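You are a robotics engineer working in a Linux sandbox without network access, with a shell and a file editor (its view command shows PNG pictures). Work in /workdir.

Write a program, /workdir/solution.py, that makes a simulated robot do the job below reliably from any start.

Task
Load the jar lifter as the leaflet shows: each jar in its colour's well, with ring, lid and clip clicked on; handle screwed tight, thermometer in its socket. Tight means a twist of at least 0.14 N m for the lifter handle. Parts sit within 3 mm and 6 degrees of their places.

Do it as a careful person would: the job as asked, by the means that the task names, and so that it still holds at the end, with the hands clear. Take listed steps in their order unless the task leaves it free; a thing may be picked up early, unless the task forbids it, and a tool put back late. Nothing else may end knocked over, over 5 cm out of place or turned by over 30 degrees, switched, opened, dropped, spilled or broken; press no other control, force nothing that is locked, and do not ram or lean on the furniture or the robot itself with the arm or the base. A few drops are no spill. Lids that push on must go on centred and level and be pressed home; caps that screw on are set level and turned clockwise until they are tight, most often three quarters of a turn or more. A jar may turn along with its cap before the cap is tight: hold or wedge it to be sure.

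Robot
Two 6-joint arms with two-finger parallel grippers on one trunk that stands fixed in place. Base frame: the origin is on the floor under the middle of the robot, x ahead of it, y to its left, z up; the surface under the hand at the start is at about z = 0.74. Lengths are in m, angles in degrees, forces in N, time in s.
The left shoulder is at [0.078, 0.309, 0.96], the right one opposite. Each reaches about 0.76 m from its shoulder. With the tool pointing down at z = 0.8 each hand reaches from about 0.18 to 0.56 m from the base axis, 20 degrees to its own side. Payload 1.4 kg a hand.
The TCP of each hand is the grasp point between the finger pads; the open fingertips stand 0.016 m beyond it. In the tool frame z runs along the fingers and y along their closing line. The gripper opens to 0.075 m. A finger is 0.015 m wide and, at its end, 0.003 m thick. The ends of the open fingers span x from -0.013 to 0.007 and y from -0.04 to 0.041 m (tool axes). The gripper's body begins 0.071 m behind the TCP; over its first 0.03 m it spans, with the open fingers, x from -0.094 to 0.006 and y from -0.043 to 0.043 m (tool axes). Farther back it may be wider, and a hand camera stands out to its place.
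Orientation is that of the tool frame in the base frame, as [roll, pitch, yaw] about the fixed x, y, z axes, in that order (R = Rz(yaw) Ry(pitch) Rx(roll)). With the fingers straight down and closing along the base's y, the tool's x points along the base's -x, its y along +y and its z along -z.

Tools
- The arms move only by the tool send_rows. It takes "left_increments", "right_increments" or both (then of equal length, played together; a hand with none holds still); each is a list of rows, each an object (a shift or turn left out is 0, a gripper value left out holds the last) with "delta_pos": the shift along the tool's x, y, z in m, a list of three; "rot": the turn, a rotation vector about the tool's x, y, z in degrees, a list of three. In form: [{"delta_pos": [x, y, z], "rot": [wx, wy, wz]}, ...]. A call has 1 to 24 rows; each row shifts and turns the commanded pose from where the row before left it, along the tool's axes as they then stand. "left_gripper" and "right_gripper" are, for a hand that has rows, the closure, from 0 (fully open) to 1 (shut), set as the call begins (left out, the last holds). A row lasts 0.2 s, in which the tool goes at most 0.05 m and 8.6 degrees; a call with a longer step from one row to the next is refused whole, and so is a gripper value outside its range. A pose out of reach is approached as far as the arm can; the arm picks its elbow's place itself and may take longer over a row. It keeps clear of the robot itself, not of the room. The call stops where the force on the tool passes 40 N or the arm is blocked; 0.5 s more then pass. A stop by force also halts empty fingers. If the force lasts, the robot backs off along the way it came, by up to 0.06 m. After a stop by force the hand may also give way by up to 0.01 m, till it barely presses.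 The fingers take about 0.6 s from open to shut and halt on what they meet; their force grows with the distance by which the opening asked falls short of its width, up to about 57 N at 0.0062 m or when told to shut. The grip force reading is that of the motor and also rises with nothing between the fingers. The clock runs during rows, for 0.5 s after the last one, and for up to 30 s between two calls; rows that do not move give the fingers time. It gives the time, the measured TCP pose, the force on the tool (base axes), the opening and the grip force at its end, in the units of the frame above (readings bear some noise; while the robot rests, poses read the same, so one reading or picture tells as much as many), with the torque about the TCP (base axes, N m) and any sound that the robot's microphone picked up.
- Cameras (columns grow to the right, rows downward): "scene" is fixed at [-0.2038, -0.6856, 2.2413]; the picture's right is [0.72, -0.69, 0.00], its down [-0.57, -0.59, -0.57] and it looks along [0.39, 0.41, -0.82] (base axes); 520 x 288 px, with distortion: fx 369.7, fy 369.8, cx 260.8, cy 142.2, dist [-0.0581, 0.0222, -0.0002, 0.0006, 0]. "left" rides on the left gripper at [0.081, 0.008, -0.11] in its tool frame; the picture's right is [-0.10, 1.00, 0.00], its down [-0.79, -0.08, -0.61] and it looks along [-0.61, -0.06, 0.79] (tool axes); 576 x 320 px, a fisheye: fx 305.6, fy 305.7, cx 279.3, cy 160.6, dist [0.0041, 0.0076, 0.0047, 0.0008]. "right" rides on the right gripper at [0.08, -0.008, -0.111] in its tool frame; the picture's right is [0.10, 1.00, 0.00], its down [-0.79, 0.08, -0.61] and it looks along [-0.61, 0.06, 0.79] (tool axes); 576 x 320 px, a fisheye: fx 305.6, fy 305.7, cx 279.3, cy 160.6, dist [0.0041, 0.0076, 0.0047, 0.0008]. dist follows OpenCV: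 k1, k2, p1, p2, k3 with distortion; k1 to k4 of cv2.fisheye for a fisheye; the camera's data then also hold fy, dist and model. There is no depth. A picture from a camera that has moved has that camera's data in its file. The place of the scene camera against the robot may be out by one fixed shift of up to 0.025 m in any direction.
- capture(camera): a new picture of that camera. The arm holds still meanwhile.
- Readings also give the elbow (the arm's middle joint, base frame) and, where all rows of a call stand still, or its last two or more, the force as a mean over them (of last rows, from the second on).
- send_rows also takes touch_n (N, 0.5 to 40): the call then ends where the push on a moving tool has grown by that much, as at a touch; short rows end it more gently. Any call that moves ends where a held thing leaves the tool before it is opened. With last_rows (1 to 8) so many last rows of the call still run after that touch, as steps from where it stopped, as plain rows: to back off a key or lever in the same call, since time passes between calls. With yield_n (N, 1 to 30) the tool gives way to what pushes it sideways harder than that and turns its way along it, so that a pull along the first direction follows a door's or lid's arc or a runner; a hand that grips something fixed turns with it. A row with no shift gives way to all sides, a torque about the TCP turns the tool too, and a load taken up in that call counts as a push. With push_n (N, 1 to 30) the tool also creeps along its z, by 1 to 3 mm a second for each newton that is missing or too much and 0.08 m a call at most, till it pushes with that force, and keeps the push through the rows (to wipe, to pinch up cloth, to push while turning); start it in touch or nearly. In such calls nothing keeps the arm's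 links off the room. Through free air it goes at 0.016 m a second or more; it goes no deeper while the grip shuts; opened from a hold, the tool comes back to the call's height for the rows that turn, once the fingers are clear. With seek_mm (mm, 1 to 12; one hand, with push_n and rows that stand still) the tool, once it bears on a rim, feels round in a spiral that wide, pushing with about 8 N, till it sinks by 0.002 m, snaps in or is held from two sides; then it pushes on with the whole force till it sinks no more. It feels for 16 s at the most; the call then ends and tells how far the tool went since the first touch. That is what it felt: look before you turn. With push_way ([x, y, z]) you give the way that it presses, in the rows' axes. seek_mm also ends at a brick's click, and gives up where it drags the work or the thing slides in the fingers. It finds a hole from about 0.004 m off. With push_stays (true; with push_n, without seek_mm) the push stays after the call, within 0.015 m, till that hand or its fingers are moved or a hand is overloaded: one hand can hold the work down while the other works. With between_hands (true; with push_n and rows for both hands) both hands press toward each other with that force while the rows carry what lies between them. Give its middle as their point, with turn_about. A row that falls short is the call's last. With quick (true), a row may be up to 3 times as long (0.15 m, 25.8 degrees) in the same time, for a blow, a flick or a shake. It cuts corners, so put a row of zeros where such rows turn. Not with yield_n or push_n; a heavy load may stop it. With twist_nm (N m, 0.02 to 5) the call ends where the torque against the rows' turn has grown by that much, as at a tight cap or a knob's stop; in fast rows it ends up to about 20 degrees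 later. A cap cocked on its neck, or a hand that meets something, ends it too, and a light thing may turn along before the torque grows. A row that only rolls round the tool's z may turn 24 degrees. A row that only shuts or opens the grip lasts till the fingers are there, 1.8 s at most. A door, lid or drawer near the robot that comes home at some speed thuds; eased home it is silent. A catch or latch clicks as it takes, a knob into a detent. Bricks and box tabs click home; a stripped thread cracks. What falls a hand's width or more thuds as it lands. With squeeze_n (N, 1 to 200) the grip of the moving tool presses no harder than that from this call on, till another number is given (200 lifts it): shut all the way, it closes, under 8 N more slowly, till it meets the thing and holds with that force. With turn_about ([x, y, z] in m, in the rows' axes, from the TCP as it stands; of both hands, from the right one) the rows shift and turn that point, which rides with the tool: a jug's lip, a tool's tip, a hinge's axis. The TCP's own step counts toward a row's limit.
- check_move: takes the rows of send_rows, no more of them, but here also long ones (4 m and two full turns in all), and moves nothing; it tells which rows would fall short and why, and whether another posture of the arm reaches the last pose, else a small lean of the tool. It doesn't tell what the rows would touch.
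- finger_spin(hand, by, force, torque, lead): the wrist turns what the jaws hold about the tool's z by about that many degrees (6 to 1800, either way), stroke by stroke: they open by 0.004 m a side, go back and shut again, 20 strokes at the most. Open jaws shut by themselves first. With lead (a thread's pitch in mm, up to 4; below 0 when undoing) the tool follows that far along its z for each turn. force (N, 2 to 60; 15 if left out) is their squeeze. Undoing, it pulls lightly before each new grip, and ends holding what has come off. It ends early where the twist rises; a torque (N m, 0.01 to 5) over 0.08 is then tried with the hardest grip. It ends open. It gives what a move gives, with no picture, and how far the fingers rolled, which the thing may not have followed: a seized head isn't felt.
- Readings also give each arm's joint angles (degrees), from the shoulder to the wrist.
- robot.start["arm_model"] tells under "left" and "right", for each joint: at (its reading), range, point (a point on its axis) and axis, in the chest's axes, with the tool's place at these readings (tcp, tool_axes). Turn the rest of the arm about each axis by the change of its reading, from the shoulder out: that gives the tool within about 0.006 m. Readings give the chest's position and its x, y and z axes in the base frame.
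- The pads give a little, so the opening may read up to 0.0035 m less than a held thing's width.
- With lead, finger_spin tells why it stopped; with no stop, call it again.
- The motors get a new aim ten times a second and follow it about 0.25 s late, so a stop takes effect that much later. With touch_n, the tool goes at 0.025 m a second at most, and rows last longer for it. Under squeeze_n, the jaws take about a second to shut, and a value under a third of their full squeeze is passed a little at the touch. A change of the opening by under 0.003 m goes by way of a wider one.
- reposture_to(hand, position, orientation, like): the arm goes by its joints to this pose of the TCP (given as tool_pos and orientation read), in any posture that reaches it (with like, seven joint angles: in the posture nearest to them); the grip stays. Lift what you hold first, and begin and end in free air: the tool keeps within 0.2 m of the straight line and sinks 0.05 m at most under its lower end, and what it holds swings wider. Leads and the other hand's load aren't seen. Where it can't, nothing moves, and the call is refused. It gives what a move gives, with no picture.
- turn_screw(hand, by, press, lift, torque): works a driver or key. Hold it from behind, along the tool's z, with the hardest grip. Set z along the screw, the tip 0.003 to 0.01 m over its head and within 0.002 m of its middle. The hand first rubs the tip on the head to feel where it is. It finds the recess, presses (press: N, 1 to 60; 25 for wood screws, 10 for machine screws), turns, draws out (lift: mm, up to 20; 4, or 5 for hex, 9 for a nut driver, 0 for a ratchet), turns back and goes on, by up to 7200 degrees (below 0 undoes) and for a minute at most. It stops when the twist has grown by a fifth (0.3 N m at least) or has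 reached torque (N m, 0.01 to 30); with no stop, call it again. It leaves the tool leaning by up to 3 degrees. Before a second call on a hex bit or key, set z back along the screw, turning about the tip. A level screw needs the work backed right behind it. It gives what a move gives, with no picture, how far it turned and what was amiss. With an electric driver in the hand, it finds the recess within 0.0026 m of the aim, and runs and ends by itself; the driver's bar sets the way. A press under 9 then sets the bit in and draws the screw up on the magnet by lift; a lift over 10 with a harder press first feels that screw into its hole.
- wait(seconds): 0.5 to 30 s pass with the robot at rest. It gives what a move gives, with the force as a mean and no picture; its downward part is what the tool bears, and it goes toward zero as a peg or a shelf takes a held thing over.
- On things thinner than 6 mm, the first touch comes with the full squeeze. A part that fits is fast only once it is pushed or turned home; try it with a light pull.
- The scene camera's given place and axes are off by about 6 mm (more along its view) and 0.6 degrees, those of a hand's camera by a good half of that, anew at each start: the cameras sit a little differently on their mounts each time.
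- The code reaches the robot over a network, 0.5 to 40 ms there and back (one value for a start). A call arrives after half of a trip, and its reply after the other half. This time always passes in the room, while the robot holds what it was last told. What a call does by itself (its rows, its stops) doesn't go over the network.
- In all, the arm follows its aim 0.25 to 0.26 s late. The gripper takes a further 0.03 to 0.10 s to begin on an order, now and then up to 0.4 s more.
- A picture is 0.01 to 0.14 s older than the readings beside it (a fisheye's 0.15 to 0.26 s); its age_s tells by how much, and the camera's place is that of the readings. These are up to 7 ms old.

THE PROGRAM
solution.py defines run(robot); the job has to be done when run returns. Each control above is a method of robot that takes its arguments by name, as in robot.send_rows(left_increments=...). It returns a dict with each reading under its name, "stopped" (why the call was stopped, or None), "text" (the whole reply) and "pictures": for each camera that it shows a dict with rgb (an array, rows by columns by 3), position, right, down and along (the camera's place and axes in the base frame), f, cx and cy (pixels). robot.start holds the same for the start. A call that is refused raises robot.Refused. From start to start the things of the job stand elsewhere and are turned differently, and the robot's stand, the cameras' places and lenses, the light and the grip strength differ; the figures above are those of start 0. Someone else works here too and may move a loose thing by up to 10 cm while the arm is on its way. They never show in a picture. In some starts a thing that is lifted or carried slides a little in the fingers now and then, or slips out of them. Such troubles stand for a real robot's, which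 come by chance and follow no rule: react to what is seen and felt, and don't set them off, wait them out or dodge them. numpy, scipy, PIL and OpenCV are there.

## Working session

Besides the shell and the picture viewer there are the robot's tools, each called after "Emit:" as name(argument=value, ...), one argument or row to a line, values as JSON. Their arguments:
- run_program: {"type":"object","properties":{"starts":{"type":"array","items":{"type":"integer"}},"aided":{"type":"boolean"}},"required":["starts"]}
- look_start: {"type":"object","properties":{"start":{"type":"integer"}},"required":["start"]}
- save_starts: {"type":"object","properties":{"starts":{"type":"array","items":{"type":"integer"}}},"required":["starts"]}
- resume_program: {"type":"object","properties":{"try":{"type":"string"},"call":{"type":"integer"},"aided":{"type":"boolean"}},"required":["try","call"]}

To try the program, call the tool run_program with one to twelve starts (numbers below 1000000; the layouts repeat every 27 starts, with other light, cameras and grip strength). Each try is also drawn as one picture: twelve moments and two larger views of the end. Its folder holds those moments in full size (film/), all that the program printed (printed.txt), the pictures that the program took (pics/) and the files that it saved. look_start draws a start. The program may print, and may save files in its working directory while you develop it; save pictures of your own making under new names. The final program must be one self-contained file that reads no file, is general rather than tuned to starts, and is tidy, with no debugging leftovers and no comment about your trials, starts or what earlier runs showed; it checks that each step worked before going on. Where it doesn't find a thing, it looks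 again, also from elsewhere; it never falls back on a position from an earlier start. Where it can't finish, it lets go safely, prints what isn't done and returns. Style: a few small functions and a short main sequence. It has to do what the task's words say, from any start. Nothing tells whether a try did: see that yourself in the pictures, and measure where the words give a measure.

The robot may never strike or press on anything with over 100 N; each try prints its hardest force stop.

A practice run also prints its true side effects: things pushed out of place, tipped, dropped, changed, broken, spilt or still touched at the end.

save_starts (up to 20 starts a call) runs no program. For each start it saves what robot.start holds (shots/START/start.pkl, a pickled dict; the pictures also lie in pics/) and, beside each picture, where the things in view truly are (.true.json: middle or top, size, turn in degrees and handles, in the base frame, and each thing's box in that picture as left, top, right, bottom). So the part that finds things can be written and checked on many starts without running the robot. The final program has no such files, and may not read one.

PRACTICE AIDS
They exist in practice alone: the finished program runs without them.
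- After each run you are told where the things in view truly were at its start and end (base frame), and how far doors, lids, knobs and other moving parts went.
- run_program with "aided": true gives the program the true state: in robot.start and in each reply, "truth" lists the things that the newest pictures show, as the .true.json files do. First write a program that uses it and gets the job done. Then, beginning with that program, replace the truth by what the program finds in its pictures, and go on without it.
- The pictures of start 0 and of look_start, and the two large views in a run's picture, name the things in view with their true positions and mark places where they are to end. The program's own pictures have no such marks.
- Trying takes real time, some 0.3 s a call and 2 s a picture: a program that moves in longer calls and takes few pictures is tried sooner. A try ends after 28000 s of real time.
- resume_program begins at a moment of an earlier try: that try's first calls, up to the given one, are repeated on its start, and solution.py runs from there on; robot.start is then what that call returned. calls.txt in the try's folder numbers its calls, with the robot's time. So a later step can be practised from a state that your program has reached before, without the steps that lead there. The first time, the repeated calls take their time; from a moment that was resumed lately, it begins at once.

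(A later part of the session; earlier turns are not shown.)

```bash
cd /workdir; cat src/d_vision.py src/e_world.py
```

```text
# ------------------------------------------------------------------------------------- pictures

# A tint is log(red / green), log(green / blue) and log(brightness), shifted so that the table reads WOOD.
# Glare pales a paint, so each is a line from a pale to a deep tint, with a width and a range of brightness.
WOOD = np.array([0.3, 0.36, 0])
PAINTS = {
    "green": ((-0.03, 0.2), (-0.25, 1.1), 0.06, (-9, 9)),
    "orange": ((0.3, 0.5), (0.68, 0.95), 0.06, (-9, 9)),
    "purple": ((0.17, -0.07), (0.7, -0.5), 0.07, (-9, 9)),
    "apricot": ((0.21, 0.11), (0.54, 0.52), 0.03, (-0.8, 9)),
    "red": ((0.62, 0.27), (1.1, 0.33), 0.08, (-9, 9)),
    "gold": ((0.08, 0.29), (0.25, 0.8), 0.04, (-9, 9)),
    "brown": ((0.28, 0.24), (0.56, 0.51), 0.024, (-9, 9)),
    "steel": ((0, 0), (0.14, 0.17), 0.04, (-0.2, 9)),
    "black": ((-0.02, -0.02), (0.08, 0.06), 0.04, (-9, -0.25)),
    "grey": ((0, 0), (0.1, 0.12), 0.05, (-9, 9)),
}


def blurred(image, sigma):
    return cv2.GaussianBlur(image, (0, 0), sigma)


def lookup(image, pixels):
    u, v = np.moveaxis((pixels + 0.5).astype(np.int32), -1, 0)
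    return image[v.clip(0, image.shape[0] - 1), u.clip(0, image.shape[1] - 1)]


class Picture:
    """A hand camera's picture, with maps of its edges' directions and of its paints."""

    def __init__(self, data, hand):
        self.data, self.hand, self.camera = data, copy.copy(hand), hand.camera(hand.world.state)
        self.rgb = blurred(data["rgb"].astype(np.float32), 0.6)
        self.inside = np.pad(np.ones(np.subtract(self.rgb.shape[:2], 8), bool), 4)
        self.free = self.inside & ~self.cover(hand.pose(), gripper(round(hand.opening))[:6])
        red, green, blue = np.moveaxis(np.log(self.rgb + 10), -1, 0)
        self.tint = np.dstack([red - green, green - blue, (red + green + blue) / 3])
        dx, dy = (cv2.Sobel(self.tint * np.float32([1.5, 1, 1]), -1, *d) / 8 for d in ((1, 0), (0, 1)))
        strength = np.sum(dx * dx + dy * dy, 2, keepdims=True) + 0.05**2
        self.grain = np.dstack([np.sum(dy * dy - dx * dx, 2), -2 * np.sum(dx * dy, 2)]) / strength
        table = self.pixels(np.mgrid[200:650:15, -550:550:15, :1].reshape(3, -1).T)
        table = lookup(self.tint, table[lookup(self.free, table)])
        hand.table_tints += [np.median(table, 0)] if len(table) > 200 else []
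        self.tint += np.float32(WOOD - np.median(hand.table_tints or [(0.25, 0.25, 4.6)], 0))
        self.paints = {"glass": self.free, "any": self.free}

    def project(self, points):
        """Pixels of points that are given in the camera's frame."""
        lens, off = self.data, size(points[..., :2]) + 1e-9
        a = np.minimum(np.arctan2(off, points[..., 2]), 1.4)
        scale = a * np.polyval([*lens["dist"][::-1], 1], a * a) / off
        return points[..., :2] * scale[..., None] * [lens["f"], lens["fy"]] + [lens["cx"], lens["cy"]]

    def pixels(self, points):
        return self.project(moved(inverse(self.camera), points))

    def cover(self, pose, solids):
        """The pixels on or next to some solids."""
        cover = np.zeros(self.inside.shape, np.uint8)
        for solid in solids:
            outline = self.pixels(moved(pose, np.vstack([solid.skin, solid.edges(np.ones(3))[:, :3]])))
            cv2.fillConvexPoly(cover, cv2.convexHull(outline.round().astype(np.int32)), 1)
        return cv2.dilate(cover, np.ones((7, 7), np.uint8)) > 0

    def paint(self, name):
        """How well each pixel fits a paint, from 0 to 1."""
        if name not in self.paints:
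            pale, deep, width, lights = map(np.float32, PAINTS[name])
            colour, way, light = self.tint[..., :2] - pale, deep - pale, self.tint[..., 2]
            aside = size(colour - (colour @ way / (way @ way)).clip(0, 1)[..., None] * way)
            miss = (2 * aside / width - 2).clip(0) ** 2 + ((light - light.clip(*lights)) / 0.2) ** 2
            self.paints[name] = np.exp(-miss.clip(0, 20)) * self.free
        return self.paints[name]

    def edges_near(self, pixels, normals, reach):
        """How far along each normal the likeliest edge lies, and whether there is one."""
        steps = np.arange(-reach - 0.75, reach + 0.8, 0.25)
        grid = (pixels[:, None] + normals[:, None] * steps[:, None]).astype(np.float32)
        colours = cv2.remap(self.rgb, grid[..., 0], grid[..., 1], cv2.INTER_CUBIC)
        slope, steps = size(colours[:, 4:] - colours[:, :-4]), steps[3:-3]
        before, here, after = slope[:, :-2], slope[:, 1:-1], slope[:, 2:]
        peaks = here * (here >= np.maximum(before, after)) * np.exp(-(steps / reach) ** 2)
        best = np.arange(len(pixels)), peaks.argmax(1)
        fine = (before - after)[best] / np.minimum((before - 2 * here + after)[best], -1e-6) / 8
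        return steps[best[1]] + fine.clip(-0.2, 0.2), peaks[best] > 3


# ---------------------------------------------------------------------------------------- world


class World:
    """The filter's state and covariance, and the things whose poses it holds."""

    def __init__(self):
        self.state, self.cov, self.random = np.zeros(0), np.zeros((0, 0)), np.random.default_rng(0)
        self.arms, self.things = [], [Thing(self, "shelf")]
        self.stock = [Thing(self, kind) for kind in STOCK]
        self.lifter = self.stock[0]

    def loose(self, kinds=STOCK):
        """The things that are known to stand or lie on the table."""
        return [thing for thing in self.things if thing.base is self and thing.kind in kinds]

    def claim(self, spread):
        """Add states with these standard deviations, and return their indices."""
        count = len(spread)
        self.state, self.cov = np.pad(self.state, (0, count)), np.pad(self.cov, (0, count))
        slots = np.arange(len(self.state))[-count:]
        self.fade(slots, spread, 0)
        return slots

    def fade(self, slots, spread, keep=1.0):
        """Keep a share of what is known about some states, and add fresh doubt."""
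        scale = np.ones(len(self.state))
        scale[slots] = keep
        self.state, self.cov = self.state * scale, self.cov * np.outer(scale, scale)
        self.cov[slots, slots] += np.square(spread)

    def pose(self, state=None):
        return np.eye(4)

    def unhidden(self, points, eye, things):
        depth = np.zeros(len(points))
        for thing in things:
            local = moved(inverse(thing.pose()), np.vstack([points, eye]))
            depth += sum(s.passed(local[:-1], local[-1]) for s in thing.solids if s.paint != "glass")
        return depth < 0.5

    def gaps(self, points, skip=(), floor=0):
        """How far each point is from the table and from the things."""
        gaps = points[..., 2] - floor
        for thing in self.things:
            pose = thing.pose()
            near = size(points - spot(pose)) < thing.extent + 70
            if thing not in skip and near.any():
                berth = 30 * (thing.kind == "hand")
                gaps[near] = np.minimum(gaps[near], thing.gap(moved(inverse(pose), points[near])) - berth)
        return gaps


class Thing:
    """Some solids that ride on a base: the world, a hand or another thing."""

    def __init__(self, world, kind, solids=None):
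        self.world, self.kind, self.solids = world, kind, solids or SHAPES[kind]
        self.skin = np.vstack([solid.skin for solid in self.solids])
        self.slots, self.extent = world.claim([0.01] * 6), size(self.skin).max()
        self.base, self.pivot, self.place, self.shoves = world, np.eye(4), np.eye(4), 0

    def rides_on(self, thing):
        return self is thing or isinstance(self.base, Thing) and self.base.rides_on(thing)

    def gap(self, points):
        return np.min([solid.gap(points) for solid in self.solids], 0)

    def put(self, base, pose, spread, pivot=None):
        """Set it on a base; the spread is along and about the axes of a pivot, or else of the base."""
        place = inverse(base.pose()) @ pose
        self.base, self.pivot = base, shift(*spot(place)) if pivot is None else inverse(base.pose()) @ pivot
        self.place = inverse(self.pivot) @ place
        self.world.fade(self.slots, spread, 0)
        return self

    def lay(self, pose, doubt):
        """Set it on the table; a lying thing may also lean on something."""
        lying = self.kind in LYING
        yaw, tilt = doubt * 40 / self.extent * (self.kind in TURNS) + 0.01, 0.5 * doubt * lying + 0.04
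        head = pose @ inverse(LYING[self.kind]) @ shift(z=18) if lying else None
        return self.put(self.world, pose, [doubt, doubt, tilt / 2, tilt, 0.04, yaw], head)

    def pose(self, state=None):
        state = self.world.state if state is None else state
        return self.base.pose(state) @ self.pivot @ nudged(np.eye(4), state[..., self.slots]) @ self.place


class Match:
    """The best fit of a thing to a picture, within what the filter allows."""

    def __init__(self, picture, thing):
        self.picture, self.thing, self.world = picture, thing, thing.world
        self.mask = picture.inside if thing.kind == "fingers" else picture.free
        self.edge = self.colour = self.seen = self.merit = 0.0
        self.z = np.zeros(6)
        root = np.linalg.cholesky(self.world.cov + 1e-9 * np.eye(len(self.world.cov)))
        doubt = step_between(self.relative(self.world.state), self.relative(self.world.state + root.T / 100))
        self.modes = np.linalg.svd(doubt, full_matrices=False)[0].T @ root.T
        ray = np.linspace(spot(picture.camera), spot(thing.pose()), 20)
        self.screens = [t for t in self.world.things if t not in (thing, picture.hand.body)
                        and np.min(size(ray - spot(t.pose())) - np.linspace(10, 10 + thing.extent, 20)) < t.extent]
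        if self.outline(loosely=True):
            fits = [copy.copy(self).fit(z) for z in (self.z, self.search())]
            vars(self).update(vars(max(fits, key=lambda m: m.merit - 0.003 * m.z @ m.z)))

    def fit(self, z):
        self.z = z
        if all(self.outline() and self.refine(reach) for reach in (3, 2)):
            self.edge = np.mean(self.trust * np.exp(-self.miss**2 / 2))
            fits = [lookup(self.picture.paint(p), self.pixels(skin)[0]).mean() for p, skin in self.skins.items()]
            self.colour = np.mean(fits or self.edge)
            self.merit = 0.8 * self.edge + 0.2 * self.colour
        return self

    def relative(self, state):
        return inverse(self.picture.hand.camera(state)) @ self.thing.pose(state)

    def pixels(self, points):
        """Where points of the thing show, and how that changes with the six modes of doubt."""
        z = self.z + np.eye(7, 6, -1) / 100
        pixels = self.picture.project(moved(self.relative(self.world.state + z @ self.modes), points))
        return pixels[0], (pixels[1:] - pixels[0]) * 100

    def outline(self, loosely=False):
        """Choose the edge and skin points that can be seen; False if they are too few."""
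        thing, mask = self.thing, self.picture.inside if loosely else self.mask
        eye = spot(inverse(self.relative(self.world.state + self.z @ self.modes)))

        def bare(points, things):
            return self.world.unhidden(moved(thing.pose(), points), moved(thing.pose(), eye)[0], things)

        lines = np.vstack([s.edges(eye) for s in thing.solids])
        lines = lines[bare(lines[:, :3], [thing])]
        shown = bare(lines[:, :3], self.screens) & lookup(self.mask, self.pixels(lines[:, :3])[0])
        self.points, self.seen = lines[shown, :3], shown.mean()
        along = self.pixels(self.points + lines[shown, 3:] / 10)[0] - self.pixels(self.points)[0]
        du, dv = (along / (size(along)[:, None] + 1e-9)).T
        self.normals, self.grain = np.stack([dv, -du], 1), np.stack([du * du - dv * dv, 2 * du * dv], 1)
        self.skins = {}
        for paint in sorted({s.paint for s in thing.solids} & set(PAINTS)):
            skin = np.vstack([s.skin for s in thing.solids if s.paint == paint])
            skin = skin[bare(skin, self.screens + [thing]) & lookup(self.picture.free, self.pixels(skin)[0])]
            if len(skin) > 3:
                self.skins[paint] = skin[::1 + len(skin) // 40]
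        return len(self.points) >= 12

    def search(self):
        """Try many poses against ever sharper maps of edges and paints."""
        rng, few = np.random.default_rng(0), slice(None, None, 1 + len(self.points) // 150)
        best, width = np.zeros((1, 6)), 1.3 * np.eye(6)
        for sigma in (6, 3, 1.5, 0.8):
            start, slopes = self.pixels(self.points[few])
            axes, spread, _ = np.linalg.svd(slopes.reshape(6, -1) / np.sqrt(len(start)), full_matrices=False)
            if spread[0] < 1.5 * sigma and sigma > 1:
                continue
            z = best[rng.integers(len(best), size=1500)] + rng.normal(size=(1500, 6)) @ width
            grain = blurred(self.picture.grain * self.mask[..., None], sigma)
            score = np.sum(lookup(grain, start + np.tensordot(z - self.z, slopes, 1)) * self.grain[few], 2).mean(1)
            for paint, skin in self.skins.items():
                start, slopes = self.pixels(skin)
                fits = lookup(blurred(self.picture.paint(paint), sigma), start + np.tensordot(z - self.z, slopes, 1))
                score += 0.6 * fits.mean(1) / len(self.skins)
            best = z[np.argsort(0.004 * np.sum(z * z, 1) - score)[:15]]
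            self.z, width = best[0], (axes * np.minimum(0.7, 0.8 * sigma / (spread + 1e-9))).T
        return self.z

    def refine(self, reach):
        start = self.pixels(self.points)[0]
        offset, found = self.picture.edges_near(start, self.normals, reach)
        goal = start + self.normals * offset[:, None]
        self.trust = found * (np.sum(lookup(self.picture.grain, goal) * self.grain, 1) / 0.4).clip(0, 1)
        for _ in range(4):
            pixels, slopes = self.pixels(self.points)
            self.miss, rows = np.sum((goal - pixels) * self.normals, 1), np.sum(slopes * self.normals, 2)
            weight = self.trust / (1 + (4 * self.miss / reach) ** 2) / (0.3 + len(goal) / 150)
            self.information = (rows * weight) @ rows.T + np.eye(6)
            self.z = self.z + np.linalg.solve(self.information, rows @ (weight * self.miss) - self.z)
        return True

    def accept(self):
        self.world.state = self.world.state + self.z @ self.modes
        self.world.cov = self.world.cov - self.modes.T @ (np.eye(6) - inverse(self.information)) @ self.modes


def sight(picture, thing):
    """Update the filter if a picture shows a thing; False if it plainly isn't there, None if it can't be told."""
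    match = Match(picture, thing)
    if match.seen > 0.15 and match.merit > 0.42 and size(match.z) < 5.5:
        match.accept()
        return True
    return False if match.seen > 0.6 else None


PLAY = np.array([0.1, 0.08, 0.08, 0.12, 0.12, 0.12])
BACKLASH = np.array([0.17, 0, 0, 0.1, 0.1, 0.05])
STIFFNESS = np.radians([80, 80, 80, 10, 10, 10])  # N m per degree


class Hand:
    """Where a hand truly is: its motors' readings, corrected by the filter."""

    def __init__(self, world, side):
        self.world, self.side, self.joints, self.aim = world, side, np.zeros(6), np.zeros(6)
        self.offset, self.sag = world.claim([0.8, 0.8, 1, 2, 2, 2]), world.claim([0.01, 0.1, 0.2, 0.4, 0.4, 0.01])
        self.foot, self.mount = world.claim([10, 3, 3, 0.3, 0.8, 0.01]), world.claim([3, 2, 3.5, 0.3, 0.3, 0.3])
        self.play, self.table_tints = world.claim(PLAY), []
        self.sign = np.sign(SHOULDER[side][1])
        self.lens = shift(80.3, 7.9 * self.sign, -110.8) @ turn("z", 90 + 5.6 * self.sign) @ turn("x", -37.74)

    def pose(self, state=None):
        x = self.world.state if state is None else state
        joints = self.joints + self.lash + x[..., self.offset] + x[..., self.sag] * self.load + x[..., self.play]
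        return self.footing(x) @ frames(self.side, joints)[6]

    def footing(self, state):
        foot = shift(*SHOULDER[self.side])
        return nudged(foot, state[..., self.foot]) @ inverse(foot)

    def error_at(self, joints):
        x = self.world.state
        return x[self.offset] + x[self.sag] * weight_torques(frames(self.side, joints))

    def frames_at(self, joints):
        return self.footing(self.world.state) @ np.array(frames(self.side, joints + self.error_at(joints)))

    def joints_to(self, tool):
        joints = joints_for(self.side, inverse(self.footing(self.world.state)) @ tool)
        return joints - self.error_at(joints)

    def camera(self, state):
        return self.pose(state) @ nudged(self.lens, state[..., self.mount])

    def locate(self, tool):
        joints = joints_for(self.side, tool)
        keep = np.exp(-np.abs(joints - self.joints) / 3)
        self.world.fade(self.play, PLAY * np.sqrt(1 - keep**2), keep)
        self.joints, self.load = joints, weight_torques(frames(self.side, joints))
        self.lash = BACKLASH * np.tanh((self.load - STIFFNESS * (self.aim - joints)) / np.repeat([0.2, 0.05], 3))
```

```bash
cd /workdir; cat src/g_find.py
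```

```text
# -------------------------------------------------------------------------------- finding things

CELL = 4
TABLE_SPAN = np.array([(140, -720), (920, 720)])


class Finder:
    """Finds things on a part of the table, from the paints that some pictures show at each height."""

    def __init__(self, world, pictures, span=TABLE_SPAN):
        self.world, self.pictures, self.rays = world, pictures, {}
        self.x, self.y = np.meshgrid(*(np.arange(*ends, CELL) for ends in np.transpose(span)), indexing="ij")

    def unexplained(self, picture, sought):
        share = picture.free.astype(np.float32)
        for thing in self.world.things:
            for solid in thing.solids if thing.kind in STOCK and not thing.rides_on(sought) else ():
                share *= 1 - picture.cover(thing.pose(), [solid]) * picture.paint(solid.paint)
        return share

    def layer(self, paint, level):
        """How well each cell at a height shows a paint, mostly as the nearest cameras see it."""
        if level not in self.rays:
            cells = np.dstack([self.x, self.y, np.full(self.x.shape, level * CELL)])
            self.rays[level] = [(np.int16(p.pixels(cells) + 0.5), np.float32(500 / size(cells - spot(p.camera))) ** 4)
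                                for p in self.pictures]
        weights = [near * lookup(share, pixels) for share, (pixels, near) in zip(self.shares, self.rays[level])]
        fits = [lookup(p.paint(paint), pixels) for p, (pixels, _) in zip(self.pictures, self.rays[level])]
        layer = np.sum(np.multiply(weights, fits), 0) / (np.sum(weights, 0) + 0.1)
        if paint == "steel":  # wide grey areas are paper
            layer *= 1 - cv2.dilate(np.uint8(blurred(self.layer("grey", level), 6) > 0.62), np.ones((9, 9)))
        return layer

    def guesses(self, thing):
        """Poses where a thing's paints show on it and not beside it, the likeliest first."""
        yaws = turn("z", np.arange(0, TURNS.get(thing.kind, 1), 5 if thing.extent > 70 else 12))
        rests = shift(z=[20, 0]) if thing.kind == "ring" else yaws @ LYING.get(thing.kind, np.eye(4))
        self.shares, layer = [self.unexplained(p, thing) for p in self.pictures], functools.cache(self.layer)
        rng, scores = np.random.default_rng(0), np.zeros((len(rests), *self.x.shape), np.float32)
        painted = [solid for solid in thing.solids if solid.paint in PAINTS]
        for solid in painted:
            top = solid.skin[solid.gap(solid.skin + rests[0, 2, :3]) > 0.3]
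            around = rng.choice(top, 400) + rng.normal(0, [12, 12, 0], (400, 3)) @ rests[0, :3, :3]
            points = np.vstack([top[np.arange(24) * len(top) // 24], around[thing.gap(around) > 8][:24]])
            for score, cells in zip(scores, (moved(rests, points) / CELL).round().astype(int)):
                fits = [np.roll(layer(solid.paint, k), (-i, -j), (0, 1)) for i, j, k in cells]
                score += np.log(np.clip(sum(fits[:24]) / 24 - sum(fits[24:]) / 28, 0.02, 1)) / len(painted)
        while scores.max() > np.log(0.06):
            n, i, j = np.unravel_index(scores.argmax(), scores.shape)
            yield shift(self.x[i, j], self.y[i, j]) @ rests[n]
            alike = size(step_between(rests[n], rests) / [1, 1, 10, 1, 1, 30]) < 1
            scores[alike[:, None, None] & (np.hypot(self.x - self.x[i, j], self.y - self.y[i, j]) < 25)] = -9

    def check(self, thing):
        """Match a thing in the pictures that show it best, and tell how well it fits."""
        skin, fits, weights = moved(thing.pose(), thing.skin), [0], [0.03]
        views = [(lookup(p.free, p.pixels(skin)).mean() ** 2 * 400 / size(skin - spot(p.camera)).mean(), p) for p in self.pictures]
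        for worth, picture in sorted(views, key=lambda view: -view[0])[:3]:
            self.world.fade(picture.hand.play, PLAY, 0)
            match = Match(picture, thing)
            fits, weights = fits + [match.merit], weights + [worth * match.seen**2]
            if match.merit > 0.42:
                match.accept()
            elif match.seen > 0.8:
                break
        skin = moved(thing.pose(), thing.skin)
        gaps = self.world.gaps(skin, [t for t in self.world.things if t.rides_on(thing)], -5)
        return np.average(fits, weights=weights) * (np.mean(gaps < 2) < 0.5 and skin[:, 0].mean() > TABLE_SPAN[0, 0])

    def find(self, thing, doubt=5):
        """Put a thing where it fits best, its known place first; False, with nothing changed, if it fits nowhere."""
        world, best, most = self.world, None, 0.52
        before = world.state, world.cov, dict(vars(thing))
        for n, pose in zip(range(20), itertools.chain([thing.pose()] * (thing in world.things), self.guesses(thing))):
            merit = self.check(thing.lay(pose, doubt + thing.extent / 25))
            if merit > most:
                best, most = (world.state, world.cov, dict(vars(thing))), merit
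            world.state, world.cov, thing.__dict__ = *before[:2], dict(before[2])
            if most > 0.58 + 0.15 / (1 + n):
                break
        if best:
            world.state, world.cov, thing.__dict__ = best
            world.things += [thing] * (thing not in world.things)
        return bool(best)
```

```bash
cd /workdir; cat src/f_arms.py src/h_plan.py
```

```text
# ----------------------------------------------------------------------------------------- arms

BAND = np.array([0.3, 0.75, 0.3, 0.4, 0.3, 0.3])  # friction lets each joint trail its aim by so much
SCATTER = np.array([0.13, 0.15, 0.3, 0.3, 0.25, 0.2])  # and stops it so unevenly
DROOP = np.repeat([16, 3.5], 3)  # the most by which the tool comes to rest off its command
SUBSETS = np.array(list(itertools.product((0, 1), repeat=6))[1:])


class Setback(Exception):
    """A step did not work; it may be tried again."""


def links(chain):
    """Points along the forearm and the wrist's motor."""
    forearm = np.linspace(spot(chain[2] @ shift(60, 0, 60)), spot(chain[3]), 6)
    return np.stack([*forearm, *(spot(chain[4] @ shift(x)) for x in (0, 40, 78))], -2)


def detours(ends):
    """Joint paths between two stances: straight, then ever higher, then at random."""
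    rng = np.random.default_rng(0)
    for n in range(-1, 100):
        over = ends.copy()
        if n >= 0:
            over[:, 2] = ends[:, 2].max() + 45 * (n % 5)
            over += (n > 4) * rng.uniform([-25, -200, -50, -30, -20, -15], [25, 30, 0, 30, 20, 15], (1 + n % 2, 6))
            over[:, 2] = over[:, 2].clip(None, 440)
            over[:, 1] = over[:, 1].clip(120, np.sqrt(514**2 - over[:, 2] ** 2))
        legs = [np.linspace(a, b, 1 + int(np.ceil(size((b - a) / [2.5, 20, 20, 6, 4, 4]))))[1:]
                for a, b in itertools.pairwise([ends[0], *over, ends[1]])]
        yield limited(joints_at(np.vstack([ends[0], *legs])))


class Arm(Hand):
    def __init__(self, robot, world, side):
        super().__init__(world, side)
        self.robot, self.held, self.chances, self.heard = robot, None, 0, ""
        self.read(robot.start, True)
        self.body, self.fingers = (Thing(world, kind, gripper(75)).put(self, self.pose(), 0.01) for kind in ("hand", "fingers"))
        self.home = shift(200, 500 * self.sign, 260) @ turn("z", 55 * self.sign) @ DOWN
        world.arms.append(self)
        world.things.append(self.body)

    @property
    def other(self):
        return next(arm for arm in self.world.arms if arm is not self)

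    def grasp(self):
        """The pose of the held part in the tool's frame."""
        return inverse(self.pose()) @ self.held.pose()

    def read(self, reply, halted):
        """Take in a reply. After a halt, the robot commands the pose that it measures."""
        axes = Rotation.from_euler("xyz", reply[self.side + "_orientation"], degrees=True).as_matrix()
        tool = pose_from(reply[self.side + "_tool_pos"], axes)
        self.reply, self.opening = reply, reply[self.side + "_opening"] * 1000
        self.heard += reply.get("heard") or ""
        if halted:
            self.command, self.aim, self.droop = tool, joints_for(self.side, tool), np.zeros(6)
        self.locate(tool)

    def send(self, path=(), opening=None, **options):
        """Play a path of joint aims as rows, and come to rest. A nearly straight elbow must move slowly, or it swings."""
        aims = [self.aim]
        for aim in path:
            step = step_between(*frames(self.side, np.array([aims[-1], aim]))[6])
            elbow = abs(aim[2] - aims[-1][2]) / max(0.5, ((aim[2] + aims[-1][2] + 152) / 56) ** 3)
            aims += list(np.linspace(aims[-1], aim, 2 + int(max(size(step[:3]) / 40, size(step[3:]) / 6.5, elbow)))[1:])
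        tools = np.array([self.command, *nudged(frames(self.side, np.array(aims[1:] + aims[-1:] * 2))[6], self.droop)])
        rows = [{"delta_pos": (step[:3] / 1000).tolist(), "rot": step[3:].tolist()}
                for step in step_between(np.eye(4), inverse(tools[:-1]) @ tools[1:])]
        if opening is not None:
            options[self.side + "_gripper"] = float(np.clip(1 - opening / 75, 0, 1))
        self.aim, self.command = aims[-1], tools[-1]
        for first in range(0, len(rows), 24):
            reply = self.robot.send_rows(**{self.side + "_increments": rows[first:first + 24]}, **options)
            halted = reply["stopped"] or "out of reach" in reply["text"]
            self.read(reply, halted)
            self.body.solids = gripper(round(self.opening))
            if self.held and self.opening < 1.5:
                raise Setback(f"the {self.held.kind} slipped out")
            if halted:
                return False
        return True

    def grip(self, opening, squeeze=200):
        self.send([self.aim] * 5, opening, squeeze_n=squeeze)

    def follow(self, path, free=True, **options):
        """Lead the joints along a path, ahead of their friction; in free air, learn how they droop."""
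        path = limited(path)
        ways = np.sign(np.diff([self.joints, *path], axis=0).round(3))
        arrived = self.send(path + BAND * ways, **options)
        if free and self.reply["stopped"]:
            raise Setback(f"the {self.side} arm {self.reply['stopped']}")
        if free and arrived:
            lag = step_between(*frames(self.side, np.array([self.joints, path[-1]]))[6])
            self.droop = np.clip(self.droop + np.clip(0.6 * lag, -DROOP / 4, DROOP / 4), -DROOP, DROOP)
        return arrived

    def glide(self, goal, pace=8, **options):
        """Move the tool in a straight line, by so many mm a row."""
        step = step_between(self.pose(), goal)
        shares = np.linspace(0, 1, 2 + int(size(step * [1, 1, 1, 2, 2, 2]) / pace))
        path = self.joints_to(nudged(self.pose(), shares[:, None] * step))
        self.follow(path[1:] - path[0] + self.joints, **options)

    def settle(self, goal, allowed, point=np.eye(4), tries=5):
        """Twitch as few joints as will do, until a point on the tool is as near its goal as allowed.

        Sideways errors are those that would be left if the shoulder alone brought the point to the goal's height.
        Tells how many twitches it took.
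        """
        for n in range(tries):
            here = self.frames_at(self.joints + np.eye(7, 6, -1))[6] @ point
            slopes, weights = step_between(here[0], here[1:]), np.eye(6) / allowed
            weights[2, :2] = -slopes[1, :2] / slopes[1, 2] / allowed[:2]
            error, slopes = step_between(self.pose() @ point, goal @ point) @ weights, slopes @ weights
            steps = error @ np.linalg.pinv(SUBSETS[:, :, None] * slopes)
            cost = size(error - steps @ slopes) ** 2 + SUBSETS @ (SCATTER * size(slopes)) ** 2 + size(steps / 5) ** 2
            if error @ error < max(1, min(cost.min() / 2, 3)):
                return n
            self.follow([self.joints + steps[cost.argmin()]])
        return tries

    def dipped(self, joints, depth):
        """Joint angles that have the tool so much lower by the shoulder alone, which keeps it from straying."""
        reach = size((spot(frames(self.side, joints)[6]) - SHOULDER[self.side])[:2]) - 20
        return joints + np.multiply.outer(angle(depth, reach), np.arange(6) == 1)

    def windup(self, force, point):
        """How far the joints' aims must lead them for the arm to bear on a point with a force."""
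        return torques(self.frames_at(self.joints), point, force) / STIFFNESS

    def press(self, force, point):
        lead = self.windup([0, 0, -force], point)
        self.send(np.linspace(self.aim, self.joints + lead + BAND * np.tanh(2 * lead / BAND), 4)[1:])

    def room(self, joints, opening, skip=()):
        """The clearance to spare at these joint angles, for the arm and for what it holds."""
        chain, points = self.frames_at(joints), probes(round(opening))
        margins = 1 + 0.04 * (16 - points[:, 2])
        if self.held and self.held not in skip:
            load = moved(inverse(self.pose()) @ self.held.pose(), thinned(self.held.skin, 8))
            points, margins = np.vstack([points, load]), np.append(margins, np.ones(len(load)))
        points, margins = np.concatenate([moved(chain[6], points), links(chain)], -2), np.append(margins, [42] * 9)
        room = (self.world.gaps(points, (self.body, self.held, *skip)) - margins).min(-1)
        if self.other.body in skip:
            return room
        apart = size(points[..., None, :] - links(self.other.frames_at(self.other.joints))).min(-1)
        return np.minimum(room, (apart - margins - 45).min(-1))

    def strain(self, tools, opening, skip=(), berth=0):
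        """How awkward each tool pose is: infinite where it is out of reach or collides."""
        joints = self.joints_to(tools)
        cost, able = np.full(tools.shape[:-2], np.inf), slack(joints) > 0
        room = self.room(joints[able], opening, skip) - berth
        cost[able] = np.where(room > 0, np.exp(-room.clip(0) / 3) + np.exp(-slack(joints[able]) / 5), np.inf)
        return cost + ((joints[..., 2] + 35).clip(None, 0) / 20) ** 2

    def route(self, goal, opening):
        """The joint path to a pose that leaves the most room, or None."""
        best, most = None, -4.0
        for path in detours(stance_for(self.side, frames(self.side, np.array([self.joints, self.joints_to(goal)]))[6])):
            room, steps = self.room(path, opening), 1.5 * np.arange(len(path))
            spare = (room - np.minimum(room[0] + steps, room[-1] + steps[::-1]).clip(None, 18)).min()
            if spare > most:
                best, most = path, spare
            if spare > -0.5:
                break
        return best

    def travel(self, goal, opening=None):
        for _ in range(3):
            path = self.route(goal, max(self.opening, opening or 0))
            if path is None:
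                raise Setback(f"the {self.side} arm finds no free way")
            if self.follow(path[-max(1, len(path) - 1):], opening=opening):
                return

    def picture(self):
        """A new picture; its camera's place tells how far the arm has crept since the last reading."""
        data = self.robot.capture(camera=self.side)["pictures"][self.side]
        self.locate(pose_from(data["position"], np.transpose([data["right"], data["down"], data["along"]])) @ inverse(self.lens))
        return Picture(data, self)

    def fit_fingers(self, picture):
        """Learn from the fingers' outline how the camera sits on its mount."""
        self.fingers.solids = [Wire(np.vstack([f[0, 2], f[:3, 3]])) for f in (finger(s, self.opening) for s in (-1, 1))]
        sight(picture, self.fingers)

    def look(self, *things):
        """Take a picture, and tell for each thing whether it was where it should be."""
        picture = self.picture()
        return [sight(picture, thing) for thing in things]


# ------------------------------------------------------------------------------------- planning

# Where a part can be gripped: a frame whose y is the closing line, the width there, the depth beyond the TCP,
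# the lowest height for the fingertips, and the costs of carrying and of fitting the part by that hold.
NEVER = np.inf
HOLDS = {
    **{jar: [(shift(z=58), 56, 4, 0, 0, 0)] for jar in JARS},
    "ring": [(shift(z=2.5), 56, 9, -4, 0, 0), (shift(z=2.5), 56, 13, 1.3, 1, 1)],
    "lid": [(shift(z=8), 53, 11, 2.5, 0, 0)],
    "clip": [(shift(z=33), 15, 11, 27.5, 0, 0), (shift(z=33) @ turn("z", 90), 20, 11, 27.5, 0, 0.3)],
    "handle": [(shift(z=132), 32, 3, 0, 0.5, 0), (shift(z=132), 32, 7, 0, 1, 1), (shift(z=139), 32, 10, 0, 1.5, NEVER),
               (shift(z=110), 14, 12, 0, 1, NEVER), (shift(z=95), 14, 7, 0, 0, NEVER),
               *((shift(z=z), 14, 11, 0, 0.5 + (95 - z) / 50, NEVER) for z in (95, 75, 55, 35))],
    "thermometer": [(shift(z=120), 38, 1, 0, 0, 0), (shift(z=120), 38, 7, 0, 1, 1), (shift(z=90), 6, 6, 0, 0.3, NEVER),
                    *((shift(z=z), 6, 11, 0, (130 - z) / 50, NEVER) for z in (90, 72, 55)),
                    *((shift(z=119.6) @ turn("x", a) @ shift(z=12), 13, 9, 0, 1, NEVER) for a in (-90, 90))],
}


class Hold:
    """Tool poses, in a part's frame, that grip one place on it: by spin about the part's axis, and by lean."""

    def __init__(self, kind, frame, width, depth, floor, carrying, fitting):
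        leans = np.arange(-140, 141, 7.0) if kind in LYING else np.arange(-10, 61, 5.0)
        tools = frame @ turn("y", -leans) @ DOWN @ shift(0.4 * (17 - depth), 0, -depth)
        tools = shift(z=(floor - moved(tools, probes(0)[:8])[..., 2].min(1)).clip(0)) @ tools
        self.width, self.opening = width, width + (10 if width < 15 else 13)
        points = moved(tools, np.vstack([probes(width + 2), probes(self.opening)]))
        fits = np.min([solid.gap(points).min(1) for solid in SHAPES[kind]], 0) > 0.7
        self.spins, leans = turn("z", np.arange(0, 360, 180 if kind == "clip" else 6)), leans[fits]
        self.tools = self.spins[:, None] @ tools[fits]
        self.carrying = carrying + (leans / (400 if kind in LYING else 40)) ** 2
        self.fitting = fitting + (leans / 50) ** 2 + (leans < -10)


@functools.cache
def holds(kind):
    return [Hold(kind, *row) for row in HOLDS[kind]]


Grasp = collections.namedtuple("Grasp", "cost arm hold tool")


def cheapest(options):
    return min(options, key=lambda option: option[0])


def raised(tool, distance):
    """The tool moved upward, but not along its closing line."""
    way = tool[..., 2, :3] * [1, 0, 1]
    return tool @ shift(*np.moveaxis(way, -1, 0) * distance / (size(way) + 1e-9))


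def backed(tool):
    """A pose from which the camera has the gripped place in full view."""
    return raised(tool, 30) @ shift(z=-45)


def efforts(arm, tools, opening, prior, skip, berth=0):
    """What it costs to come to each tool pose and to leave it, on top of a prior cost."""
    cost = np.where(tools[..., 2, 2] < 0.1, prior + (tools[..., 2, 1] / 0.4) ** 2, np.inf)
    for stage in (tools, shift(z=35) @ tools, backed(tools)):
        able = np.isfinite(cost)
        cost[able] += arm.strain(stage[able], opening, (arm.other.body, *skip), berth) / 2
    return cost


def leans_at(part, pose):
    """For each arm and hold, what each lean costs for fitting a part at this pose."""
    return {(arm, hold): efforts(arm, pose @ hold.tools, hold.opening, hold.fitting, [part]).min(0)
            for arm in part.world.arms for hold in holds(part.kind)}


def best_grasp(part, pose, leans=None, skip=()):
    """The cheapest grasp of a part at this pose: for carrying it, or given what each lean costs at its seat."""
    leans = leans or {(arm, hold): hold.carrying for arm in part.world.arms for hold in holds(part.kind)}
    costs = {(arm, hold): efforts(arm, pose @ hold.tools, hold.opening, prior, [part, *skip])
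             for (arm, hold), prior in leans.items()}
    return cheapest(Grasp(cost.min(), arm, hold, hold.tools.reshape(-1, 4, 4)[cost.argmin()])
                    for (arm, hold), cost in costs.items())


def swept(costs, steps):
    """For each spin, the highest cost on a clockwise turn of so many steps from it."""
    return np.max([np.roll(costs, n, 0) for n in range(steps + 1)], 0)


def spun(arm, pose, steps=0):
    """What it costs to let go of the held part at a pose, and the pose with the spin that makes it easiest."""
    poses = pose @ holds(arm.held.kind)[0].spins
    cost = swept(efforts(arm, poses @ inverse(arm.grasp()), arm.opening + 11, 0, [arm.held], -2), steps)
    return cost.min(), poses[cost.argmin()]


def middle(thing):
    """The point on the table under a thing's middle, or under a rod's head."""
    return spot(thing.pose() @ inverse(LYING.get(thing.kind, np.eye(4)))) * [1, 1, 0]


def remoteness(thing, offset=np.zeros(3)):
    """How far a thing, or the lifter's farthest well, would be from the nearer shoulder."""
    marks = spot(thing.pose() @ shift(*np.transpose([*WELLS.values()]))) if thing.kind == "lifter" else [middle(thing)]
    return np.max([np.min([size((mark + offset - at)[..., :2]) for at in SHOULDER.values()], 0) for mark in marks], 0)


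def burdens(part):
    """The rods that lie on a part."""
    return [rod for rod in part.world.loose(LYING) if rod is not part
            and part.gap(moved(inverse(part.pose()) @ shift(z=[-4, -10, -18]) @ rod.pose(), rod.skin)).min() < 0]


def rate_shoves(arm, thing, plans):
    """For pushes through a thing's middle: their costs, the tool's first poses and its shifts.

    A plan holds the shut fingertips' bearing, distance and height, the tool's yaw, tilt and spin, and the push's length.
    """
    world, away, (bearing, out, z, yaw, tilt, spin, length) = arm.world, middle(thing) - SHOULDER[arm.side], plans.T
    tools = shift(*middle(thing)) @ turn("z", angle(away[1], away[0]) + bearing) @ shift(out, 0, z)
    tools = tools @ turn("z", yaw - bearing) @ turn("y", -tilt) @ DOWN @ turn("z", spin) @ shift(z=-16)
    tips = moved(tools, thinned(np.vstack([solid.lines[:, :3] for solid in gripper(0)[:2]]), 4))
    gaps = thing.gap(moved(inverse(thing.pose()), tips))
    ways = (middle(thing) - tips[np.arange(len(tips)), gaps.argmin(1)]) * [1, 1, 0]
    ways *= (-np.sign(ways @ away) / size(ways))[:, None]
    shoves, riders = ways * length[:, None], [t for t in world.things if t.rides_on(thing)]
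    bite = thing.gap(moved(inverse(thing.pose()), tips + 22 * ways[:, None] + [0, 0, 4])).min(1)
    light = set(world.things) - set(world.loose(["lifter", "block", "board"]))
    berth = world.gaps(moved(thing.pose(), thinned(thing.skin, 10)) + shoves[:, None], {thing, *light}, -99).min(1)
    faults = [abs(gaps.min(1) - 4.5) - 1.5, bite + 1, -berth]
    for stage, skip in ((backed(tools), []), (tools, []), (shift(*shoves.T) @ tools, riders)):
        joints = arm.joints_to(stage).clip(LOWEST + 1, HIGHEST - 1)
        faults += [size(spot(arm.frames_at(joints)[6] - stage)) - 0.5, 2 - arm.room(joints, 0, [arm.other.body, *skip])]
    crowding = (thing.kind in HOLDS) * (45 - berth).clip(0) / 2
    stretch = (-40 - arm.joints_to(tools)[:, 2]).clip(0)
    return remoteness(thing, shoves) + crowding + (tilt + stretch) / 5 + 10 * np.clip(faults, 0, None).sum(0), tools, shoves


def best_shove(arm, thing):
    """The best way for an arm to push a thing nearer; the block must stay about where it is."""
    top = moved(thing.pose(), thing.skin)[:, 2].max().clip(10, 38)
    bounds = [(-180, 180) if thing.kind == "lifter" else (-90, 90), (15, 38 if thing.kind in LYING else thing.extent + 20),
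              (3, top - 6), (-20, 20), (0, 65), (-110, 110), (15, 35 if thing.kind == "block" else 55)]
    plan = differential_evolution(lambda plans: rate_shoves(arm, thing, plans.T)[0], bounds, maxiter=80, tol=0.001,
                                  seed=arm.world.random, polish=False, vectorized=True, updating="deferred").x
    return *(values[0] for values in rate_shoves(arm, thing, plan[None])), arm


def free_places(part):
    """Poses for a part on free stretches of the table."""
    x, y, yaw = part.world.random.uniform([280, -450, 0], [620, 450, 360], (1000, 3)).T
    poses = shift(x, y) @ turn("z", yaw) @ LYING.get(part.kind, np.eye(4))
    room = part.world.gaps(moved(poses, thinned(part.skin, 15)), (part,), floor=-99).min(1)
    return poses[room > 35]


# The height of each part's seat on its base, how far above it the two begin to overlap, and the push (N) that seats it.
FITS = {"handle": (25.2, 10, 0), **{jar: (12, 16, 3) for jar in JARS}, "ring": (72, 11, 4), "lid": (76, 7, 12),
        "clip": (68, 23, 20), "thermometer": (12, 30, 5)}


class Seat:
    """The place of a part on the lifter or on a jar."""

    def __init__(self, kind, base, at=(0, 0)):
        height, self.entry, self.push = FITS[kind]
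        self.kind, self.base, self.place = kind, base, shift(*at, height)
        self.spin, self.part, self.done, self.detours = np.eye(4), None, False, 0

    def pose(self):
        return self.base.pose() @ self.place

    def tool(self, arm, height):
        """The tool pose that has the held part so high over the seat."""
        return self.pose() @ self.spin @ shift(z=height) @ inverse(arm.grasp())

    def height(self, part):
        return (inverse(self.pose()) @ part.pose())[2, 3]

    def miss(self, part):
        return size(spot(part.pose() - self.pose())[:2])

    def holds(self, part, height=0):
        off = shift(z=-height) @ inverse(self.pose()) @ part.pose()
        return size(spot(off)) < 2.8 and angle(size(off[:2, 2]), off[2, 2]) < 5.5

    def take(self, part, height=0):
        self.part = part.put(self.base, self.pose() @ shift(z=height), [0.6, 0.6, 0.1 + height / 3, 0.1, 0.1, 0.01])


def seats_in_order(world):
    """The leaflet's steps; of the three wells, the farthest comes first."""
    lifter, wells = world.lifter, {jar: WELLS[JARS[jar.kind][0]] for jar in world.stock if jar.kind in JARS}
    jars = sorted(wells, key=lambda jar: -(lifter.pose() @ shift(*wells[jar]))[0, 3])
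    return [Seat("handle", lifter), *(Seat(jar.kind, lifter, wells[jar]) for jar in jars),
            *(Seat(kind, jar) for kind in ("ring", "lid", "clip") for jar in jars), Seat("thermometer", lifter, SOCKET)]
```

```bash
cd /workdir; cat src/i_look.py src/j_skills.py
```

```text
# --------------------------------------------------------------------------------- looking round

# Where the left hand goes to see its half of the table: x, y, z, yaw, tilt.
LOOKOUTS = np.array([(400, 70, 220, -15, 8), (250, 140, 250, -20, -3), (220, 380, 250, 15, -3),
                     (400, 440, 240, 20, 3), (470, 250, 220, -5, 10)])


def overview(world, stray):
    """Pictures of the whole table, from the lookouts or from places some way off them."""
    for arm in world.arms:
        for x, y, z, yaw, tilt in LOOKOUTS + stray * world.random.uniform([0, -50, 0, -20, 0], [50, 50, 20, 20, 12], (5, 5)):
            tool = shift(x, y * arm.sign, z) @ turn("z", yaw * arm.sign) @ turn("y", -tilt) @ DOWN
            if np.isfinite(arm.strain(tool[None], 75, berth=10)):
                arm.travel(tool, 0)
                picture = arm.picture()
                if arm.held:
                    picture.free &= ~picture.cover(arm.held.pose(), arm.held.solids)
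                yield picture
        arm.travel(arm.home)


def survey(world):
    """Find everything that stands on the table; look again from elsewhere while something is missing."""
    sought = [thing for thing in world.stock if thing.base is world]
    for stray in (0.3, 1, 1):
        finder = Finder(world, list(overview(world, stray)))
        for thing in list(sought):
            if finder.find(thing):
                sought.remove(thing)
            elif thing in world.things and thing is not world.lifter:
                world.things.remove(thing)
        if not sought:
            return


def circle_lifter(arm, views):
    """View the lifter from these distances, yaws and tilts."""
    lifter = arm.world.lifter
    for n, (distance, yaw, tilt) in enumerate(views):
        away = spot(lifter.pose()) - SHOULDER[arm.side]
        tilts = tilt + np.clip((size(away[:2]) - 470) / 4, 0, 30) + np.arange(0, 30, 5)
        tools = shift(*spot(lifter.pose()) + [0, 0, 30]) @ turn("z", angle(away[1], away[0]) + yaw) @ turn("y", -tilts) @ DOWN @ shift(z=-distance)
        arm.travel(tools[np.isfinite(arm.strain(tools, 75)).argmax()], 75 * (n % 2))
        picture = arm.picture()
        arm.fit_fingers(picture)
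        if not sight(picture, lifter):
            raise Setback("the lifter is not where it was")


def calibrate(world):
    """Find the lifter and learn both arms' errors on it; the last view shows that it has stayed put."""
    for arm in world.arms:
        arm.travel(arm.home)
    found = (p for p in overview(world, 0.3) if Finder(world, [p]).find(world.lifter, 25))
    picture = next(found, None)
    if not picture:
        raise Setback("the lifter is nowhere to be seen")
    first = next(arm for arm in world.arms if arm.side == picture.hand.side)
    views = [(170, 0, 10), (130, 40, 8), (130, -40, 8), (130, 0, 30), (190, -15, -8), (100, 0, 3)]
    for arm, count in ((first, 6), (first.other, 6), (first, 1)):
        circle_lifter(arm, views[:count])
        arm.travel(arm.home)


def watch(arm, *things):
    """See that these things and their neighbours are where they should be; False if they are all hidden."""
    picture, world = arm.picture(), arm.world
    for slide in (1, 5) if arm.held else ():
        world.fade(arm.held.slots, slide * np.array([1, 0.1, 1, 0.3, 2, 0.3]))
        if sight(picture, arm.held):
            break
    near = [t for t in world.loose() if t not in things and size(spot(t.pose()) - spot(arm.pose())) < 200]
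    seen = {thing: sight(picture, thing) for thing in (*things, *near)}
    for thing in seen:
        if seen[thing] is False and thing.base is world:
            before = thing.pose()
            seen[thing] = Finder(world, [picture], spot(before)[:2] + [[-260], [260]]).find(thing)
            if not seen[thing] and thing in things or size(moved(thing.pose() - before, thing.skin)).max() > 12:
                raise Setback(f"the {thing.kind} is not where it was")
    return any(seen[thing] for thing in things)


def viewpoints(arm, points, things):
    """Free tool poses whose cameras see the first of some points, and the share of them all that each sees."""
    arm.grip(0)
    picture, away = arm.picture(), points[0] - SHOULDER[arm.side]
    yaw, tilt, aside, ahead, far = arm.world.random.uniform([-80, -10, -38, 15, 170], [80, 50, 38, 35, 380], (1500, 5)).T
    in_view = spot(arm.lens) + spot(turn("y", -ahead) @ turn("x", aside) @ shift(z=far))
    tools = shift(*points[0]) @ turn("z", angle(away[1], away[0]) + yaw) @ turn("y", -tilt) @ DOWN @ shift(*-in_view.T)
    tools = tools[arm.strain(tools, 0, berth=15) < 1][:300]
    seen = lookup(picture.free, picture.project(moved(inverse(tools @ arm.lens), points)))
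    screens = [t for t in arm.world.things if t not in (arm.body, *things) and size(spot(t.pose()) - points[0]) < 300]
    seen &= np.reshape([arm.world.unhidden(points, eye, screens) for eye in spot(tools @ arm.lens)], seen.shape) > 0
    if not seen[:, 0].any():
        raise Setback(f"the {arm.side} hand finds no place to look from")
    return tools[seen[:, 0]], seen[seen[:, 0]].mean(1)


def observe(arm, foot, things):
    """Look at a part on or over its seat from two places that are far apart; False if it or its base isn't seen."""
    tools, shares = viewpoints(arm, foot + np.vstack([between([0, 0, 0], [0, 0, 100], 10), 50 * circle(1, 1) - [0, 0, 8]]), things)
    rays = spot(tools @ arm.lens) - foot
    squares = size(rays)[:, None, None] ** 2
    worth = (np.eye(3) * squares - rays[:, None] * rays[..., None]) * (300 * shares[:, None, None] / squares) ** 2
    doubt = np.trace(inverse(worth[:, None] + worth + np.eye(3) / 100)[..., :2, :2], 0, 2, 3)
    ranking, seen = doubt.min(1).argsort(), []
    for _ in range(2):
        chosen = next((n for n in ranking if arm.route(tools[n], 0) is not None), 0)
        arm.travel(tools[chosen])
        seen.append(arm.look(*things))
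        ranking = doubt[chosen].argsort()
    return any(any(view[:-1]) for view in seen) and any(view[-1] for view in seen)



# ------------------------------------------------------------------------------------- handling


def approach(arm, thing, tool, opening):
    """Bring a hand to a pose that is given in a thing's frame, looking on the way."""
    arm.other.travel(arm.other.home)
    arm.travel(backed(thing.pose() @ tool), opening)
    watch(arm, thing)
    arm.glide(raised(thing.pose() @ tool, 20 if thing.extent < 55 or opening < 40 else 35))
    watch(arm, thing)
    arm.glide(thing.pose() @ tool, 4)
    for n in range(3):
        twitched = arm.settle(thing.pose() @ tool, [1.3, 1.3, 0.8, 2, 2, 3], tries=4)
        if n and not twitched:
            break
        arm.look(thing)


def clasp(arm, width, squeeze):
    """Shut the fingers; False if they don't meet something of this width."""
    arm.grip(0, squeeze)
    return abs(arm.opening + 1 - width) < 3.5


def pick(part, grasp, chances=0):
    """Take a part up; chances is how often the arm may try to fit it by this grasp."""
    arm = grasp.arm
    approach(arm, part, grasp.tool, grasp.hold.opening)
    if not clasp(arm, grasp.hold.width, 20 if part.kind == "ring" else 200):
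        raise Setback(f"the fingers missed the {part.kind}")
    centring = arm.pose() @ shift(y=-(inverse(arm.pose()) @ part.pose() @ grasp.tool)[1, 3]) @ inverse(arm.pose())
    arm.held, arm.chances = part.put(arm, centring @ part.pose(), [1.5, 0.4, 1.5, 1.5, 3, 1.5], arm.pose()), chances
    arm.glide(shift(z=45) @ arm.pose(), 5)
    watch(arm)


def let_go(arm):
    arm.send([arm.joints])
    arm.grip(min(75, arm.opening + 11))


def release(arm, pose, spread, eye):
    """Let go of the held part, which should then rest at this pose, and draw back; True if it is seen there."""
    part, arm.held = arm.held.put(arm.world, pose, spread), None
    let_go(arm)
    arm.glide(raised(arm.pose(), 30), 5)
    seen = eye.look(arm.world.lifter, part)[1]
    arm.glide(arm.pose() @ shift(z=-45))
    return eye.look(arm.world.lifter, part)[1] or seen


def put_down(arm, leans=None):
    """Set the held part on the table, where it is easy to take up again at these leans."""
    part = arm.held
    over = shift(z=max(0, -moved(inverse(arm.grasp()), probes(0)[:8])[:, 2].min()))
    places = (spun(arm, over @ place) for place in free_places(part))
    options = [(cost / 3 + min(9, best_grasp(part, inverse(over) @ pose, leans).cost if leans else 0), pose)
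               for cost, pose in itertools.islice((place for place in places if place[0] < 9), 40)]
    if not options:
        raise Setback(f"there is no place to put the {part.kind}")
    pose = cheapest(options)[1]
    arm.other.travel(arm.other.home)
    arm.travel(shift(z=35) @ pose @ inverse(arm.grasp()))
    watch(arm)
    arm.glide(shift(z=-1) @ pose @ inverse(arm.grasp()), 3, free=False)
    release(arm, shift(*spot(part.pose() - pose)[:2]) @ inverse(over) @ pose, [3, 3, 0.1, 0.1, 0.1, 0.1], arm)
    watch(arm, part.lay(part.pose(), 5))


def rake(thing):
    """Push a thing nearer with the fingertips, with no more force than it takes, and see where it has got to."""
    thing.shoves += 1
    cost, tool, shove, arm = cheapest(best_shove(arm, thing) for arm in thing.world.arms)
    if cost > remoteness(thing, shove) + 40:
        raise Setback(f"the {thing.kind} can't be drawn nearer")
    approach(arm, thing, inverse(thing.pose()) @ tool, 0)
    start, way, gone, force = arm.pose(), shove / size(shove), 0, 0
    while gone < size(shove) and force < 14:
        arm.follow([arm.joints_to(shift(*way * (gone + 5)) @ start) + arm.windup(force * way, spot(arm.pose()))], free=False)
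        before, gone = gone, max(gone, spot(arm.pose() - start) @ way)
        force += gone < before + 2
    arm.glide(shift(*-4 * way) @ arm.pose(), 2, free=False)
    recover(thing.world)


def uncover(part):
    """Make room for a grasp: move the thing that is most in its way, or else draw the part nearer."""
    others = [thing for thing in part.world.loose(HOLDS) if thing is not part]
    if part.kind in LYING or part.shoves > 1:
        others += [thing for kind, most in (("block", 1), ("lifter", 4)) for thing in part.world.loose([kind]) if thing.shoves < most]
    grasp = best_grasp(part, part.pose(), skip=others)
    hand = moved(part.pose() @ grasp.tool, probes(grasp.hold.opening))
    others.sort(key=lambda thing: thing.gap(moved(inverse(thing.pose()), hand)).min())
    for other in burdens(part) + others[:3] * (grasp.cost < NEVER).item():
        if other.kind not in HOLDS:
            return rake(other)
        grasp = best_grasp(other, other.pose())
        if grasp.cost < NEVER:
            return pick(other, grasp)
    rake(part)


def take_up(world, seat):
    """Take up a part for a seat: by a grasp that can fit it if there is a good one, or else to set it down better."""
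    parts = world.loose([seat.kind])
    parts = [part for part in parts if size(spot(part.pose() - seat.pose())) < 40] or parts
    if not parts:
        raise Setback(f"no {seat.kind} is to be seen")
    leans = leans_at(parts[0], seat.pose())
    least = min(costs.min() for costs in leans.values())
    if least == NEVER:
        return rake(world.lifter)
    for prior, limit, chances in ((leans, least + 1.5 + seat.detours, 2), (None, NEVER, 0)):
        grasps = [(best_grasp(part, part.pose(), prior), part) for part in parts if not burdens(part)]
        for grasp, part in sorted(grasps, key=lambda pair: pair[0].cost):
            if grasp.cost < limit:
                seat.detours += not chances
                return pick(part, grasp, chances)
    uncover(min(parts, key=remoteness))


def withdraw(arm):
    """Take a hand clear of the work; it keeps a part that it still holds."""
    if arm.held:
        part, arm.held = arm.held, None
        arm.send([arm.joints] * 8)
        if arm.opening > 1.5:
            arm.held = part
        else:
            part.lay(shift(*spot(part.pose())[:2]) @ LYING.get(part.kind, np.eye(4)), 5)
    elif arm.opening > 1.5:
        let_go(arm)
    arm.glide(shift(z=35) @ arm.pose(), 4, free=False)
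    arm.travel(arm.home)


def recover(world):
    for arm in sorted(world.arms, key=lambda arm: bool(arm.held)):
        withdraw(arm)
    survey(world)
```

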